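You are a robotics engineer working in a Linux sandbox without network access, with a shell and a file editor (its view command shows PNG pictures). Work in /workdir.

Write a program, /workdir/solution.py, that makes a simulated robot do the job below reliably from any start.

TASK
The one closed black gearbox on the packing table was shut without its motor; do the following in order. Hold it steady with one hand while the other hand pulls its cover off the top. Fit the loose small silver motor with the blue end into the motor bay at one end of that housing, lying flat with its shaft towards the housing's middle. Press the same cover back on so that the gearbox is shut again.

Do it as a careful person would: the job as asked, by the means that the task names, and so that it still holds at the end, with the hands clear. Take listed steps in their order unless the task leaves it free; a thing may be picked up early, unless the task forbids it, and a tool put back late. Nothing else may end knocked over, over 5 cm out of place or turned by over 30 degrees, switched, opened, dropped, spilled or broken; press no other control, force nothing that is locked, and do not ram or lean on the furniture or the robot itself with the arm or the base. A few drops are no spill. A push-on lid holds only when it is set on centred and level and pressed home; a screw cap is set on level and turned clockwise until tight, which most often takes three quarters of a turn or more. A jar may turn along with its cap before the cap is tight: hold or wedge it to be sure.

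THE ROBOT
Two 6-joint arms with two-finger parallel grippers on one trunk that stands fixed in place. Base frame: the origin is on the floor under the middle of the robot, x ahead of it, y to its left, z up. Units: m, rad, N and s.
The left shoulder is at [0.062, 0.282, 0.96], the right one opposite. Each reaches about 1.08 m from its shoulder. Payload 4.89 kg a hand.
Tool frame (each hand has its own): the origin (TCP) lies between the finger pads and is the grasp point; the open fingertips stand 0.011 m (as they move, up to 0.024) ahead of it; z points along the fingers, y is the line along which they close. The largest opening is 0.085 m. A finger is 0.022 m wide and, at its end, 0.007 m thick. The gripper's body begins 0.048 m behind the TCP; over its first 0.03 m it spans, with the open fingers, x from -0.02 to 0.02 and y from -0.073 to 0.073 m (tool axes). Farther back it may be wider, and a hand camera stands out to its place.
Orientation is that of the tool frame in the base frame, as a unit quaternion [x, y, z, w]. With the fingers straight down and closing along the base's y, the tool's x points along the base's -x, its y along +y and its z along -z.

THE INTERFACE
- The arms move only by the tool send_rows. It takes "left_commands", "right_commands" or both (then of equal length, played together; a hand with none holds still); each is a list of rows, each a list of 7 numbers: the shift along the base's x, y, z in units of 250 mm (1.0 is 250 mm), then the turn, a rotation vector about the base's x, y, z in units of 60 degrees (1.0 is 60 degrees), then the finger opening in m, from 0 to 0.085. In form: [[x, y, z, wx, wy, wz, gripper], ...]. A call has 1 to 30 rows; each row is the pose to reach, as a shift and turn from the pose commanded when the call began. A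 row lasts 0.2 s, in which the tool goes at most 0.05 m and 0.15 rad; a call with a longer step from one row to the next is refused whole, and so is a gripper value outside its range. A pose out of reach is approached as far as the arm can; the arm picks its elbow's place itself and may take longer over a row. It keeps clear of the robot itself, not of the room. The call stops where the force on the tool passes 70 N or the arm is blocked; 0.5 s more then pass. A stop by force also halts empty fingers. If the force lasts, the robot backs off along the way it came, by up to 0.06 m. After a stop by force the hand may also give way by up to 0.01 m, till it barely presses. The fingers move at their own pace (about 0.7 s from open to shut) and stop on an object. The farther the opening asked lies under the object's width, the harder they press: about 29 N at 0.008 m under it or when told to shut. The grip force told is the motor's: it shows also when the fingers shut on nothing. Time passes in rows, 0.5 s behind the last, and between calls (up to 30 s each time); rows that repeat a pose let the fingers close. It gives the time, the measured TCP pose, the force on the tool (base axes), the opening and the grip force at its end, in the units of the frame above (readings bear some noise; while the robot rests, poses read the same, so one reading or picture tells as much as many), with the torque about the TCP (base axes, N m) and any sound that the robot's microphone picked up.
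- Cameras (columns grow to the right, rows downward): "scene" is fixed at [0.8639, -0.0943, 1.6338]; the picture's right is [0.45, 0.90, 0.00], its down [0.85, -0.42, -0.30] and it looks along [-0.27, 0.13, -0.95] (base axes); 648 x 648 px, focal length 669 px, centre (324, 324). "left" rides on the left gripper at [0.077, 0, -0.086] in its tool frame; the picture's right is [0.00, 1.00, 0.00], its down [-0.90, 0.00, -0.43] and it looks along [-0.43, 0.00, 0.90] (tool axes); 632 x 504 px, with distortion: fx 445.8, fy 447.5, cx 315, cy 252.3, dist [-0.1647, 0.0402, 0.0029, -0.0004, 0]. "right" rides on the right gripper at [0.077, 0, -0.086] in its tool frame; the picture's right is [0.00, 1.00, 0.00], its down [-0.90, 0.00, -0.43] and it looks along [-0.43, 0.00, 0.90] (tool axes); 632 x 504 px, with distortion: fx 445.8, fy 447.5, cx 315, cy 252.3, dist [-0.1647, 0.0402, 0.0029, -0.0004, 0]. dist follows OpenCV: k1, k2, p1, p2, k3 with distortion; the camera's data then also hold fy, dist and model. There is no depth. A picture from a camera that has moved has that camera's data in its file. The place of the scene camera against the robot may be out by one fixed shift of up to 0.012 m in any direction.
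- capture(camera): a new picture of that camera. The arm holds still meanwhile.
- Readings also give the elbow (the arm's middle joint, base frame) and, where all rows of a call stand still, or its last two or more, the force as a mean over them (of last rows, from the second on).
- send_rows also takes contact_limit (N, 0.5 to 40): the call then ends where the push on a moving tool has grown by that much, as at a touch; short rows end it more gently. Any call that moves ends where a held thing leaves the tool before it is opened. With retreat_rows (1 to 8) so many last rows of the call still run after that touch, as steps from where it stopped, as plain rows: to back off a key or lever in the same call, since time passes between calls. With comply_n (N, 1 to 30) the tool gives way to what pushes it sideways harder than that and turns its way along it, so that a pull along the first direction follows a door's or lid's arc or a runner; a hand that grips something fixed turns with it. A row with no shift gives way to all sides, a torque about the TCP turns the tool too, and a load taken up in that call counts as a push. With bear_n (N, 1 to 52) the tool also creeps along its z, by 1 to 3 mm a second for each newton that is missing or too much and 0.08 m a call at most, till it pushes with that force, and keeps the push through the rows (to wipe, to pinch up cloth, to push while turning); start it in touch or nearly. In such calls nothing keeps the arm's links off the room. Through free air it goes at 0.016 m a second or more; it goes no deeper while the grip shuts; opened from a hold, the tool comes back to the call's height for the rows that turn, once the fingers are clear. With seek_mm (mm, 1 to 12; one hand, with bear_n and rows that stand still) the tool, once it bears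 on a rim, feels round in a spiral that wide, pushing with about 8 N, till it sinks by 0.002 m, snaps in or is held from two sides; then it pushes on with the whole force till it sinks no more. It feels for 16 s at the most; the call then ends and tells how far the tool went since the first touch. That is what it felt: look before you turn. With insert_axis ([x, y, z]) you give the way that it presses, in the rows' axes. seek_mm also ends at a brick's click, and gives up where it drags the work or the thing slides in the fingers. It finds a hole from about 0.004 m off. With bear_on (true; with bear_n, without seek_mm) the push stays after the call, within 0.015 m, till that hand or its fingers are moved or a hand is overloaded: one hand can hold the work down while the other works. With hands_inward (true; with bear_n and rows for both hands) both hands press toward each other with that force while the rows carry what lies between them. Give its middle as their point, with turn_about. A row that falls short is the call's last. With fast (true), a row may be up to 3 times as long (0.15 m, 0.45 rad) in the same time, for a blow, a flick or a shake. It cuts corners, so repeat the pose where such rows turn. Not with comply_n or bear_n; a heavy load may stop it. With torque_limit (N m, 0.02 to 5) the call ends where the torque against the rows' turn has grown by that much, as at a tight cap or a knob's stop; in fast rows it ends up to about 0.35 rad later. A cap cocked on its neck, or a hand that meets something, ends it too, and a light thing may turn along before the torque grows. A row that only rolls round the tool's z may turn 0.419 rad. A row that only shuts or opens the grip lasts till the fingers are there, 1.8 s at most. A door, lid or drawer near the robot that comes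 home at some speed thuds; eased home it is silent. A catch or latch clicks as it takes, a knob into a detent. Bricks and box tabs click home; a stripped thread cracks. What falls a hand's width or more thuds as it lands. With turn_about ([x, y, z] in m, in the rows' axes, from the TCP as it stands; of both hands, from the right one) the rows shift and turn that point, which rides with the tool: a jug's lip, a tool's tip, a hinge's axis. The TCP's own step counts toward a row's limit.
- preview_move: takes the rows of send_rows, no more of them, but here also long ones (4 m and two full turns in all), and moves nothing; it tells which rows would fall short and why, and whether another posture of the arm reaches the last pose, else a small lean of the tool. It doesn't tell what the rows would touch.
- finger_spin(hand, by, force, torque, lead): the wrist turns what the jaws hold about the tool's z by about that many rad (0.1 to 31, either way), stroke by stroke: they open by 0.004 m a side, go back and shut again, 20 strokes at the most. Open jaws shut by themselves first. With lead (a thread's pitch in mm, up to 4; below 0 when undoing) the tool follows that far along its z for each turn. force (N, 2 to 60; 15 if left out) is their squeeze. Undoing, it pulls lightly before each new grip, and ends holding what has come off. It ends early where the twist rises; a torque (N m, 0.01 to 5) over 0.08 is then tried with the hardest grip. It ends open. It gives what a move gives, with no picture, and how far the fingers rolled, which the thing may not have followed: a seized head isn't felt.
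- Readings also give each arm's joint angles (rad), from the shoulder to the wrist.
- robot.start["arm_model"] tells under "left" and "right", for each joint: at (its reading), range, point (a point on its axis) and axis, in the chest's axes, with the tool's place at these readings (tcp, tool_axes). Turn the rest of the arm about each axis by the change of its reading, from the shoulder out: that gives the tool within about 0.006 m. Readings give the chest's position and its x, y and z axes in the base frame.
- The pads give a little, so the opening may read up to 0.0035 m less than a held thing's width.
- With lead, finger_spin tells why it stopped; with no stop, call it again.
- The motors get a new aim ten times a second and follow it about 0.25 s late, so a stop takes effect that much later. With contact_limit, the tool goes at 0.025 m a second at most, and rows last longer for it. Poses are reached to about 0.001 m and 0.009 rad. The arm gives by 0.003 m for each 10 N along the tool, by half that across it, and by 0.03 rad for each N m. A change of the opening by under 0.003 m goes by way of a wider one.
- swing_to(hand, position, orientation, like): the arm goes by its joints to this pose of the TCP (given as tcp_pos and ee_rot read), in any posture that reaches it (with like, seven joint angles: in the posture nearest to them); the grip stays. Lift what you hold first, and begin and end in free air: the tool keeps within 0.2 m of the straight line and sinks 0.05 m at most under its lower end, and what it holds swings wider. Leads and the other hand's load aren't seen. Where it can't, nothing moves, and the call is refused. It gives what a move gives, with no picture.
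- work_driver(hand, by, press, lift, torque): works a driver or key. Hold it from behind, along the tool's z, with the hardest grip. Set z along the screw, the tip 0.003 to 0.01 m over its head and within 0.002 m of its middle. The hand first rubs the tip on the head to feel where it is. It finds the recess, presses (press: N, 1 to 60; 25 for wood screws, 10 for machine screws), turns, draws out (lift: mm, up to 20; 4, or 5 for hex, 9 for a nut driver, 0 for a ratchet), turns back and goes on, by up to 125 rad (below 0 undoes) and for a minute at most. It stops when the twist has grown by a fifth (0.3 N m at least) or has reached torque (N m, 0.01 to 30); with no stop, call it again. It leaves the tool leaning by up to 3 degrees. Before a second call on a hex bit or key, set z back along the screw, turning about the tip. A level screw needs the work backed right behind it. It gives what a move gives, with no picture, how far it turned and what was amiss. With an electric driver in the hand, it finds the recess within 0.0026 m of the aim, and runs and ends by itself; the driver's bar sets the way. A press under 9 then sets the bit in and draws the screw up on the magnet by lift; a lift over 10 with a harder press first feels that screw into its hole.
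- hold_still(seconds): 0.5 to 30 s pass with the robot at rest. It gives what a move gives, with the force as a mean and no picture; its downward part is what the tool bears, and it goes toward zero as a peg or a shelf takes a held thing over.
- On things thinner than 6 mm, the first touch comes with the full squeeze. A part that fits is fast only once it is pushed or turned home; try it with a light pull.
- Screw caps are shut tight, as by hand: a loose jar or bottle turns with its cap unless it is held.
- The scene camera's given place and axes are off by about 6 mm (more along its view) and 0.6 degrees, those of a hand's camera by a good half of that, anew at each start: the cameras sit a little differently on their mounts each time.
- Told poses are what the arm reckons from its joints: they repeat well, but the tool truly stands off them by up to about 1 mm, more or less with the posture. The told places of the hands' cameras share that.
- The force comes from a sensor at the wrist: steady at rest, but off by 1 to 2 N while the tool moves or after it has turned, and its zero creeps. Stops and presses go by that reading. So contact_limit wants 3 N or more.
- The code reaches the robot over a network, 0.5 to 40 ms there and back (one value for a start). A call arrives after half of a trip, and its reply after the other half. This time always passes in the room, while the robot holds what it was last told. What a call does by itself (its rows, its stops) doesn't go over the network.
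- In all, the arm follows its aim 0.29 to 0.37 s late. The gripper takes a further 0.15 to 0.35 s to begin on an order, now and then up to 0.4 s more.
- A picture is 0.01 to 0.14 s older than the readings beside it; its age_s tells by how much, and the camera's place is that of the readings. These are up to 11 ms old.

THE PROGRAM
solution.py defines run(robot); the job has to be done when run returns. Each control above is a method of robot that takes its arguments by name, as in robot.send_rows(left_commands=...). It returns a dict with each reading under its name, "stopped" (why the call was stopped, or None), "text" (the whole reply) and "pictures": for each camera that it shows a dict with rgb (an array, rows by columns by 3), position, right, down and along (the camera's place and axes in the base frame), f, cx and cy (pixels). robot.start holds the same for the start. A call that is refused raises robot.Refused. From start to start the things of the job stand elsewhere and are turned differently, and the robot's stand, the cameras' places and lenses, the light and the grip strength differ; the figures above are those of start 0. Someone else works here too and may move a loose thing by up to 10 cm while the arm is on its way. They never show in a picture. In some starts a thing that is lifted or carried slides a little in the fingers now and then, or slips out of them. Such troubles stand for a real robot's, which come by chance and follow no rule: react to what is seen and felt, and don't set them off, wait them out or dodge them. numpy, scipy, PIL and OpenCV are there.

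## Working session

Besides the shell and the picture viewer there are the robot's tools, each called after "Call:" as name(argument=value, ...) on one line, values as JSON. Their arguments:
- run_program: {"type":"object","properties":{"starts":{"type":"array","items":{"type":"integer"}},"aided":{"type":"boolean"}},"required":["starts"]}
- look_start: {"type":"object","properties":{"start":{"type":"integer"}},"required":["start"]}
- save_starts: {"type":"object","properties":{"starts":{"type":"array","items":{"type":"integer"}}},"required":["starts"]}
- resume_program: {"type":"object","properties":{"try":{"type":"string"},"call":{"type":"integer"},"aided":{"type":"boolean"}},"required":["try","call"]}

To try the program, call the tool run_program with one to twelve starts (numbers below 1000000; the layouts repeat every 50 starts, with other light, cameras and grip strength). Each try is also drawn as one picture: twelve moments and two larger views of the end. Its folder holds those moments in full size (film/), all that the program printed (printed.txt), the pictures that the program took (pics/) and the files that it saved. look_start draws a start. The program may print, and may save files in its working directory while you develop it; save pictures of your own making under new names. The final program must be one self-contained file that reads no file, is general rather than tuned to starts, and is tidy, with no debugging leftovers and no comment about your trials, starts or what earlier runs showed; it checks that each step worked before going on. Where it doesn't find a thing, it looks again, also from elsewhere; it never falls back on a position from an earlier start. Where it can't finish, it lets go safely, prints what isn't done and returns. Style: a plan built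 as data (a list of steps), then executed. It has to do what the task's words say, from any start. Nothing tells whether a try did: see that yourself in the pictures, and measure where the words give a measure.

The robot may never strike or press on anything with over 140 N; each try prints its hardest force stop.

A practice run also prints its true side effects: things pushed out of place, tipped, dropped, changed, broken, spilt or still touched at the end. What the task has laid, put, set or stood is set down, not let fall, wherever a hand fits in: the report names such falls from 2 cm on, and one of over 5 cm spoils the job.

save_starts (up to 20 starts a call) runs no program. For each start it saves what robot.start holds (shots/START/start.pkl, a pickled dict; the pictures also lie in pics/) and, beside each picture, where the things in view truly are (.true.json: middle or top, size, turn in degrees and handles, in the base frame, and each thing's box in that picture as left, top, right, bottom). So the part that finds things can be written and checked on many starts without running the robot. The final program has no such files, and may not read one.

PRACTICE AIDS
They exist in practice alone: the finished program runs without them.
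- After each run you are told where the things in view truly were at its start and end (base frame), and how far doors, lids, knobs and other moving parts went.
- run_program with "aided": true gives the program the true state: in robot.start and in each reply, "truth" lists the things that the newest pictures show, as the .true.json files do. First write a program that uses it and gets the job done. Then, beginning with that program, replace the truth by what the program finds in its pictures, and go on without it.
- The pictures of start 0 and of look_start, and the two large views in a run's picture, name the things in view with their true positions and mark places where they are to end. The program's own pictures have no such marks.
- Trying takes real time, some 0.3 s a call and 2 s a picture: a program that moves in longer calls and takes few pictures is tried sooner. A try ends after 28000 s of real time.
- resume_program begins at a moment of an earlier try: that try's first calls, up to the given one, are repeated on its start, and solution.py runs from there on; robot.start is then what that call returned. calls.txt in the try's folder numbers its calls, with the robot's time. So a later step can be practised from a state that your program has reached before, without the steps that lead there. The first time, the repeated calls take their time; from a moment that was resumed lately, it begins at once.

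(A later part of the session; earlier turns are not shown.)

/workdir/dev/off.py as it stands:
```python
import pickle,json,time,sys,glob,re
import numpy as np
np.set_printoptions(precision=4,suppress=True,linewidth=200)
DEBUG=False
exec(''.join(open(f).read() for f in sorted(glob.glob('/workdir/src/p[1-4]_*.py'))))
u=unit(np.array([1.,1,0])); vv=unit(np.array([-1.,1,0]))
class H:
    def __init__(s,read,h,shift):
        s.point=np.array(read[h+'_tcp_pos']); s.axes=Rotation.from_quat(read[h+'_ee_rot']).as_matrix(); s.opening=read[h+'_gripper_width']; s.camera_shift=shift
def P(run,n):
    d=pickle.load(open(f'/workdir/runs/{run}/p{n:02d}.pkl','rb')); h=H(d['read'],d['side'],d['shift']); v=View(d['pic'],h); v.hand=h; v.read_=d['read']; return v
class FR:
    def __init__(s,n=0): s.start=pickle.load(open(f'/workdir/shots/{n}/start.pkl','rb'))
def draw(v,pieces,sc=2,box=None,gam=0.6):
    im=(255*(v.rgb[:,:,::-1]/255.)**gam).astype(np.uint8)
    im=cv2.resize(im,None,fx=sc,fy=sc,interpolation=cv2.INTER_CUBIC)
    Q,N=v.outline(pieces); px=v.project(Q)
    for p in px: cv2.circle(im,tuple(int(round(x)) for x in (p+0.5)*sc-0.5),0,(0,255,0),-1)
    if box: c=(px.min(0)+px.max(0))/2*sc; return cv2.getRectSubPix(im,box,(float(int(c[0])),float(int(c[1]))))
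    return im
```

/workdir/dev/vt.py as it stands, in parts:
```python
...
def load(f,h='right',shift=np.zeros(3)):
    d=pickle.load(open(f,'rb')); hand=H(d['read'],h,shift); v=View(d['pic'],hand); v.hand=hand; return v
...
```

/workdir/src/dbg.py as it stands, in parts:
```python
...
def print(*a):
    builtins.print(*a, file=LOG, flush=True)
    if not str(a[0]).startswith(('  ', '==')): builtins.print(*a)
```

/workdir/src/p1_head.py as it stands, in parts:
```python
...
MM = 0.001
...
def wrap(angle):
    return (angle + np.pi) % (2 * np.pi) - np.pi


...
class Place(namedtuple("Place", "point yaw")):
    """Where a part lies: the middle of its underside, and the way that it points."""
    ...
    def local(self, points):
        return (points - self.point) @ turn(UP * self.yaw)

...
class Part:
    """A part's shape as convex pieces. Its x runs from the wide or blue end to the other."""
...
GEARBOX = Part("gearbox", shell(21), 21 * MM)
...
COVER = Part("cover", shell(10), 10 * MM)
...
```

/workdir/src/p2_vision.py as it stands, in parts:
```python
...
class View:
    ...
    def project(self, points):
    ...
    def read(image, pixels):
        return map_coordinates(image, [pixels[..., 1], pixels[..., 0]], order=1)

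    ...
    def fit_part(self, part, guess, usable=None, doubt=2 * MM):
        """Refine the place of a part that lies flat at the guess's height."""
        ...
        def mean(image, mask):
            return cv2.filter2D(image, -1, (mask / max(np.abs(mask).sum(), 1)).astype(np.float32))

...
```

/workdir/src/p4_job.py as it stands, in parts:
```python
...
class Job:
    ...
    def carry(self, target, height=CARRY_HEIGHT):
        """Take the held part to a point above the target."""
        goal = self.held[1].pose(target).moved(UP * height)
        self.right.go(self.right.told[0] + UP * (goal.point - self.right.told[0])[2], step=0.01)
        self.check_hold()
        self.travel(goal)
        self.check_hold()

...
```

```bash
cd /workdir && cat > dev/t11.py <<'E'
exec(open('/workdir/dev/off.py').read())
import os
rng=np.random.default_rng(0)
def tp(t): return Place(np.array([t['centre'][0],t['centre'][1],0.76]),np.radians(t['yaw']))
def plates(part): return [p[p[:,2]>0] for p in part.pieces]
res=[]
for run in sorted(glob.glob('/workdir/runs/01[89]_*')+glob.glob('/workdir/runs/021_*')):
    run=os.path.basename(run)
    for f in sorted(glob.glob(f'/workdir/runs/{run}/p*.pkl'))[3:]:
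        n=int(f[-6:-4]); v=P(run,n); T={t['name']:t for t in v.read_.get('truth') or []}
        if 'gearbox cover' not in T: continue
        c=T['gearbox cover']; part=GEARBOX if c['centre'][2]>0.772 else COVER
        true=tp(c)
        px=v.project(true.carry(np.vstack(part.pieces)))
        if (px<0).any() or (px>np.array([632,504])).any(): continue
        g=Place(true.point+np.append(rng.normal(0,0.001,2),0),true.yaw+rng.normal(0,0.03))
        o=[]
        for mode in (0,1,2):
            pp=part if mode==0 else Part('x',plates(part),part.height)
            v.cue=(lambda p:v.tint) if mode==1 else (lambda p:v.wood)
            pl,m,sh=v.fit_part(pp,g,doubt=4*MM)
            o+= [m,*(true.local(pl.point)[:2]*1000),np.degrees(wrap(pl.yaw-true.yaw))]
        res.append((run,n,part.name,np.linalg.norm(v.position-true.point),o))
pickle.dump(res,open('/tmp/res.pkl','wb'))
for name in ('gearbox','cover'):
  for far in (0,1):
    A=np.array([r[4] for r in res if r[2]==name and (r[3]>0.3)==far])
    if len(A)==0: continue
    print(name,'far' if far else 'near',len(A))
    for k,l in enumerate(('sil','top tint','top wood')):
        B=A[:,4*k:4*k+4]; print('  ',l,'match pct',np.percentile(B[:,0],[0,5,25,50]).round(2),'err mean',B[:,1:].mean(0).round(1),'sd',B[:,1:].std(0).round(1),'max',np.abs(B[:,1:]).max(0).round(1))
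    print('   best of sil/tint',np.percentile(np.maximum(A[:,0],A[:,4]),[0,5,25,50]).round(2),'sil/wood',np.percentile(np.maximum(A[:,0],A[:,8]),[0,5,25,50]).round(2))
E
time python3 dev/t11.py
```

```text
gearbox near 90
   sil match pct [0.54 0.55 0.57 0.63] err mean [0.5 0.  0. ] sd [1.  0.8 0.3] max [4.2 2.5 0.7]
   top tint match pct [0.53 0.56 0.59 0.62] err mean [-0.4 -0.   0. ] sd [1.1 0.8 0.3] max [3.8 3.1 0.8]
   top wood match pct [0.55 0.58 0.6  0.63] err mean [-0.2  0.   0. ] sd [1.  0.8 0.3] max [3.1 2.7 0.7]
   best of sil/tint [0.55 0.56 0.6  0.63] sil/wood [0.55 0.58 0.6  0.63]
gearbox far 42
   sil match pct [0.4  0.59 0.64 0.67] err mean [-0.7  0.1  0.2] sd [1.6 1.4 0.7] max [3.9 3.  4.6]
   top tint match pct [0.55 0.78 0.9  0.93] err mean [-2.1  0.3  0.1] sd [1.7 1.5 0.3] max [6.1 3.3 0.6]
   top wood match pct [0.56 0.82 0.96 0.99] err mean [-1.3  0.3  0.1] sd [1.7 1.3 0.2] max [4.9 2.7 0.6]
   best of sil/tint [0.59 0.78 0.92 0.93] sil/wood [0.59 0.82 0.96 0.99]
cover near 31
   sil match pct [0.   0.89 0.91 0.92] err mean [ 0.5 -0.3 -0.1] sd [1.  0.4 0.5] max [2.7 1.6 2.6]
   top tint match pct [0.   0.87 0.9  0.91] err mean [-0.1 -0.4 -0.1] sd [0.7 0.4 0.5] max [1.8 1.6 2.6]
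   top wood match pct [0.   0.91 0.92 0.93] err mean [-0.1 -0.3 -0.1] sd [0.7 0.4 0.5] max [1.6 1.6 2.6]
   best of sil/tint [0.   0.9  0.91 0.93] sil/wood [0.   0.91 0.92 0.93]
cover far 3
   sil match pct [0.55 0.56 0.62 0.69] err mean [-0.4  1.2 -0.6] sd [2.6 2.  1.6] max [4.  4.  2.8]
   top tint match pct [0.54 0.55 0.58 0.62] err mean [-2.   0.3  0.2] sd [2.5 0.5 0.2] max [5.5 0.9 0.4]
   top wood match pct [0.56 0.57 0.58 0.6 ] err mean [-1.2  0.5  0. ] sd [2.4 0.6 0.3] max [4.5 1.1 0.5]
   best of sil/tint [0.55 0.56 0.62 0.69] sil/wood [0.56 0.58 0.63 0.69]
real	0m17.254s
user	0m17.066s
sys	0m0.235s
```

```bash
cd /workdir && cat > dev/moves.py <<'E'
import pickle,glob,sys,os,numpy as np
for run in sorted(sum((glob.glob('/workdir/runs/%s_*'%r) for r in sys.argv[1:]),[])):
    last={}; out=[]
    for f in sorted(glob.glob(run+'/p[0-9]*.pkl')):
        d=pickle.load(open(f,'rb'))
        for t in d['read'].get('truth') or []:
            if t['name'] in('closed gearbox','toy motor','gearbox cover'):
                c=np.array(t['centre']); n=t['name'].split()[1][0]
                if n in last and np.linalg.norm(c-last[n])>0.0035: out.append('%s%s:%d'%(n,f[-6:-4],np.linalg.norm(c-last[n])*1000))
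                last[n]=c
    print(os.path.basename(run),' '.join(out))
E
python3 dev/moves.py 018 019 021; grep -n -i 'slid\|slip\|left the\|leaves' -r runs/0[01]*/printed.txt | head
```

```text
018_start1 g08:345 c08:345 c12:81 m15:230 c18:81 g19:344 m19:315 c19:344
019_start0 
019_start11 g08:328 c08:328 c11:81
019_start15 
019_start21 g08:475 c08:475 c11:81 m14:321 c17:80 g18:476 m18:449 c18:476
019_start28 g09:481 c09:481 c12:80 m15:388 m17:145 c20:80 g21:483 m21:450 c21:483
019_start29 m08:67 g10:301 c10:301 c13:80 m16:147 c19:80 g20:298 m20:273 c20:298
019_start30 g08:474 c08:474 c11:80 m14:413 c17:80 g18:474 m18:450 c18:474
019_start8 g08:573 c08:573 c11:80 m14:432 c17:79 g18:570 m18:538 c18:570
021_start0 g08:337 c08:337 c11:80 m14:244 m16:150 c19:80 g20:338 m20:311 c20:338
021_start11 g08:337 c08:337 c11:81 m14:154 m16:173 c19:81 g20:338 m20:322 c20:338
021_start15 m13:179 g15:295 c15:295 c18:81 m21:153 c24:81 g25:294 m25:274 c25:294
021_start22 g08:481 c08:481 c11:80 m14:227 m16:178 c19:80 g20:478 m20:456 c20:478
021_start24 g08:405 c08:405 c11:80 m16:282 c19:80 g20:403 m20:385 c20:403
021_start27 g08:391 c08:391 c11:81 m14:174 m16:173 c19:81 g20:393 m20:368 c20:393
021_start29 m08:71 g10:307 c10:307 c14:81 m17:153 c20:82 g21:304 m21:284 c21:304
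021_start36 m08:120 g10:325 c10:325 c13:81 m16:153 c19:81 g20:323 m20:301 c20:323
runs/004_start1/printed.txt:1:[{'name': 'closed gearbox', 'centre': [0.75, -0.042, 0.765], 'size': [0.114, 0.026, 0.011], 'yaw': 45.0, 'tilt': 0, 'foot_top_z': [0.76, 0.771]}, {'name': 'toy motor', 'centre': [0.634, -0.01, 0.768], 'size': [0.032, 0.019, 0.015], 'yaw': 105.0, 'tilt': 0, 'foot_top_z': [0.76, 0.775]}, {'name': 'motor bay', 'top': [0.722, -0.07, 0.762], 'size': [0.035, 0.021], 'yaw': 45.0}, {'name': 'top left spares cabinet drawer', 'centre': [0.896, 0.183, 1.008], 'handles': [[0.838, 0.124, 1.023]], 'moves': 'slides', 'axis': [-0.71, -0.71, 0.0], 'now': 0.0, 'shut_open': [0.0, 0.125]}, {'name': 'second left spares cabinet drawer', 'centre': [0.896, 0.183, 0.935], 'handles': [[0.838, 0.124, 0.95]], 'moves': 'slides', 'axis': [-0.71, -0.71, 0.0], 'now': 0.0, 'shut_open': [0.0, 0.125]}, {'name': 'third left spares cabinet drawer', 'centre': [0.896, 0.183, 0.862], 'handles': [[0.838, 0.124, 0.877]], 'moves': 'slides', 'axis': [-0.71, -0.71, 0.0], 'now': 0.0, 'shut_open': [0.0, 0.125]}, {'name': 'bottom left spares cabinet drawer', 'centre': [0.896, 0.183, 0.789], 'handles': [[0.838, 0.124, 0.804]], 'moves': 'slides', 'axis': [-0.71, -0.71, 0.0], 'now': 0.0, 'shut_open': [0.0, 0.125]}, {'name': 'gearbox cover', 'centre': [0.75, -0.042, 0.776], 'size': [0.114, 0.026, 0.01], 'yaw': 45.0, 'tilt': 0, 'foot_top_z': [0.771, 0.781]}, {'name': 'third second spares cabinet drawer', 'centre': [0.965, 0.114, 0.862], 'handles': [[0.906, 0.056, 0.877]], 'moves': 'slides', 'axis': [-0.71, -0.71, 0.0], 'now': 0.0, 'shut_open': [0.0, 0.125]}, {'name': 'bottom second spares cabinet drawer', 'centre': [0.965, 0.114, 0.789], 'handles': [[0.906, 0.056, 0.804]], 'moves': 'slides', 'axis': [-0.71, -0.71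, 0.0], 'now': 0.0, 'shut_open': [0.0, 0.125]}]
runs/018_start1/printed.txt:57:   slide [-42.3   0.6  36. ] 0.1
runs/018_start1/printed.txt:58:   slide [-41.1   0.5  35.9] 0.4
runs/018_start1/printed.txt:59:   slide [-41.1   0.5  35.9] 0.1
runs/018_start1/printed.txt:60:   slide [-40.1   0.4  35.9] 2.3
```

```bash
cd /workdir && cat > /tmp/t.py <<'E'
exec(open('dev/off.py').read())
tiles=[]
for run in ('019_start8','021_start22','021_start24'):
    v=P(run,6)
    a=(255*(v.rgb[:,:,::-1]/255.)**0.7).astype(np.uint8)
    sm=cv2.GaussianBlur(v.rgb.astype(np.float32),(0,0),2)+4
    w=np.log(sm[...,0]/sm[...,2]); g=np.log(sm[...,0]/sm[...,1])
    b=np.dstack([np.clip((w-0.2)*250,0,255)]*3).astype(np.uint8)
    c=np.dstack([np.clip(g/np.maximum(w,0.1)*400,0,255)]*3).astype(np.uint8)
    tiles.append(np.vstack([a,b,c]))
cv2.imwrite('/tmp/a.png',cv2.resize(np.hstack(tiles),None,fx=0.7,fy=0.7,interpolation=cv2.INTER_AREA))
E
python3 /tmp/t.py
```

```text
(no output)
```

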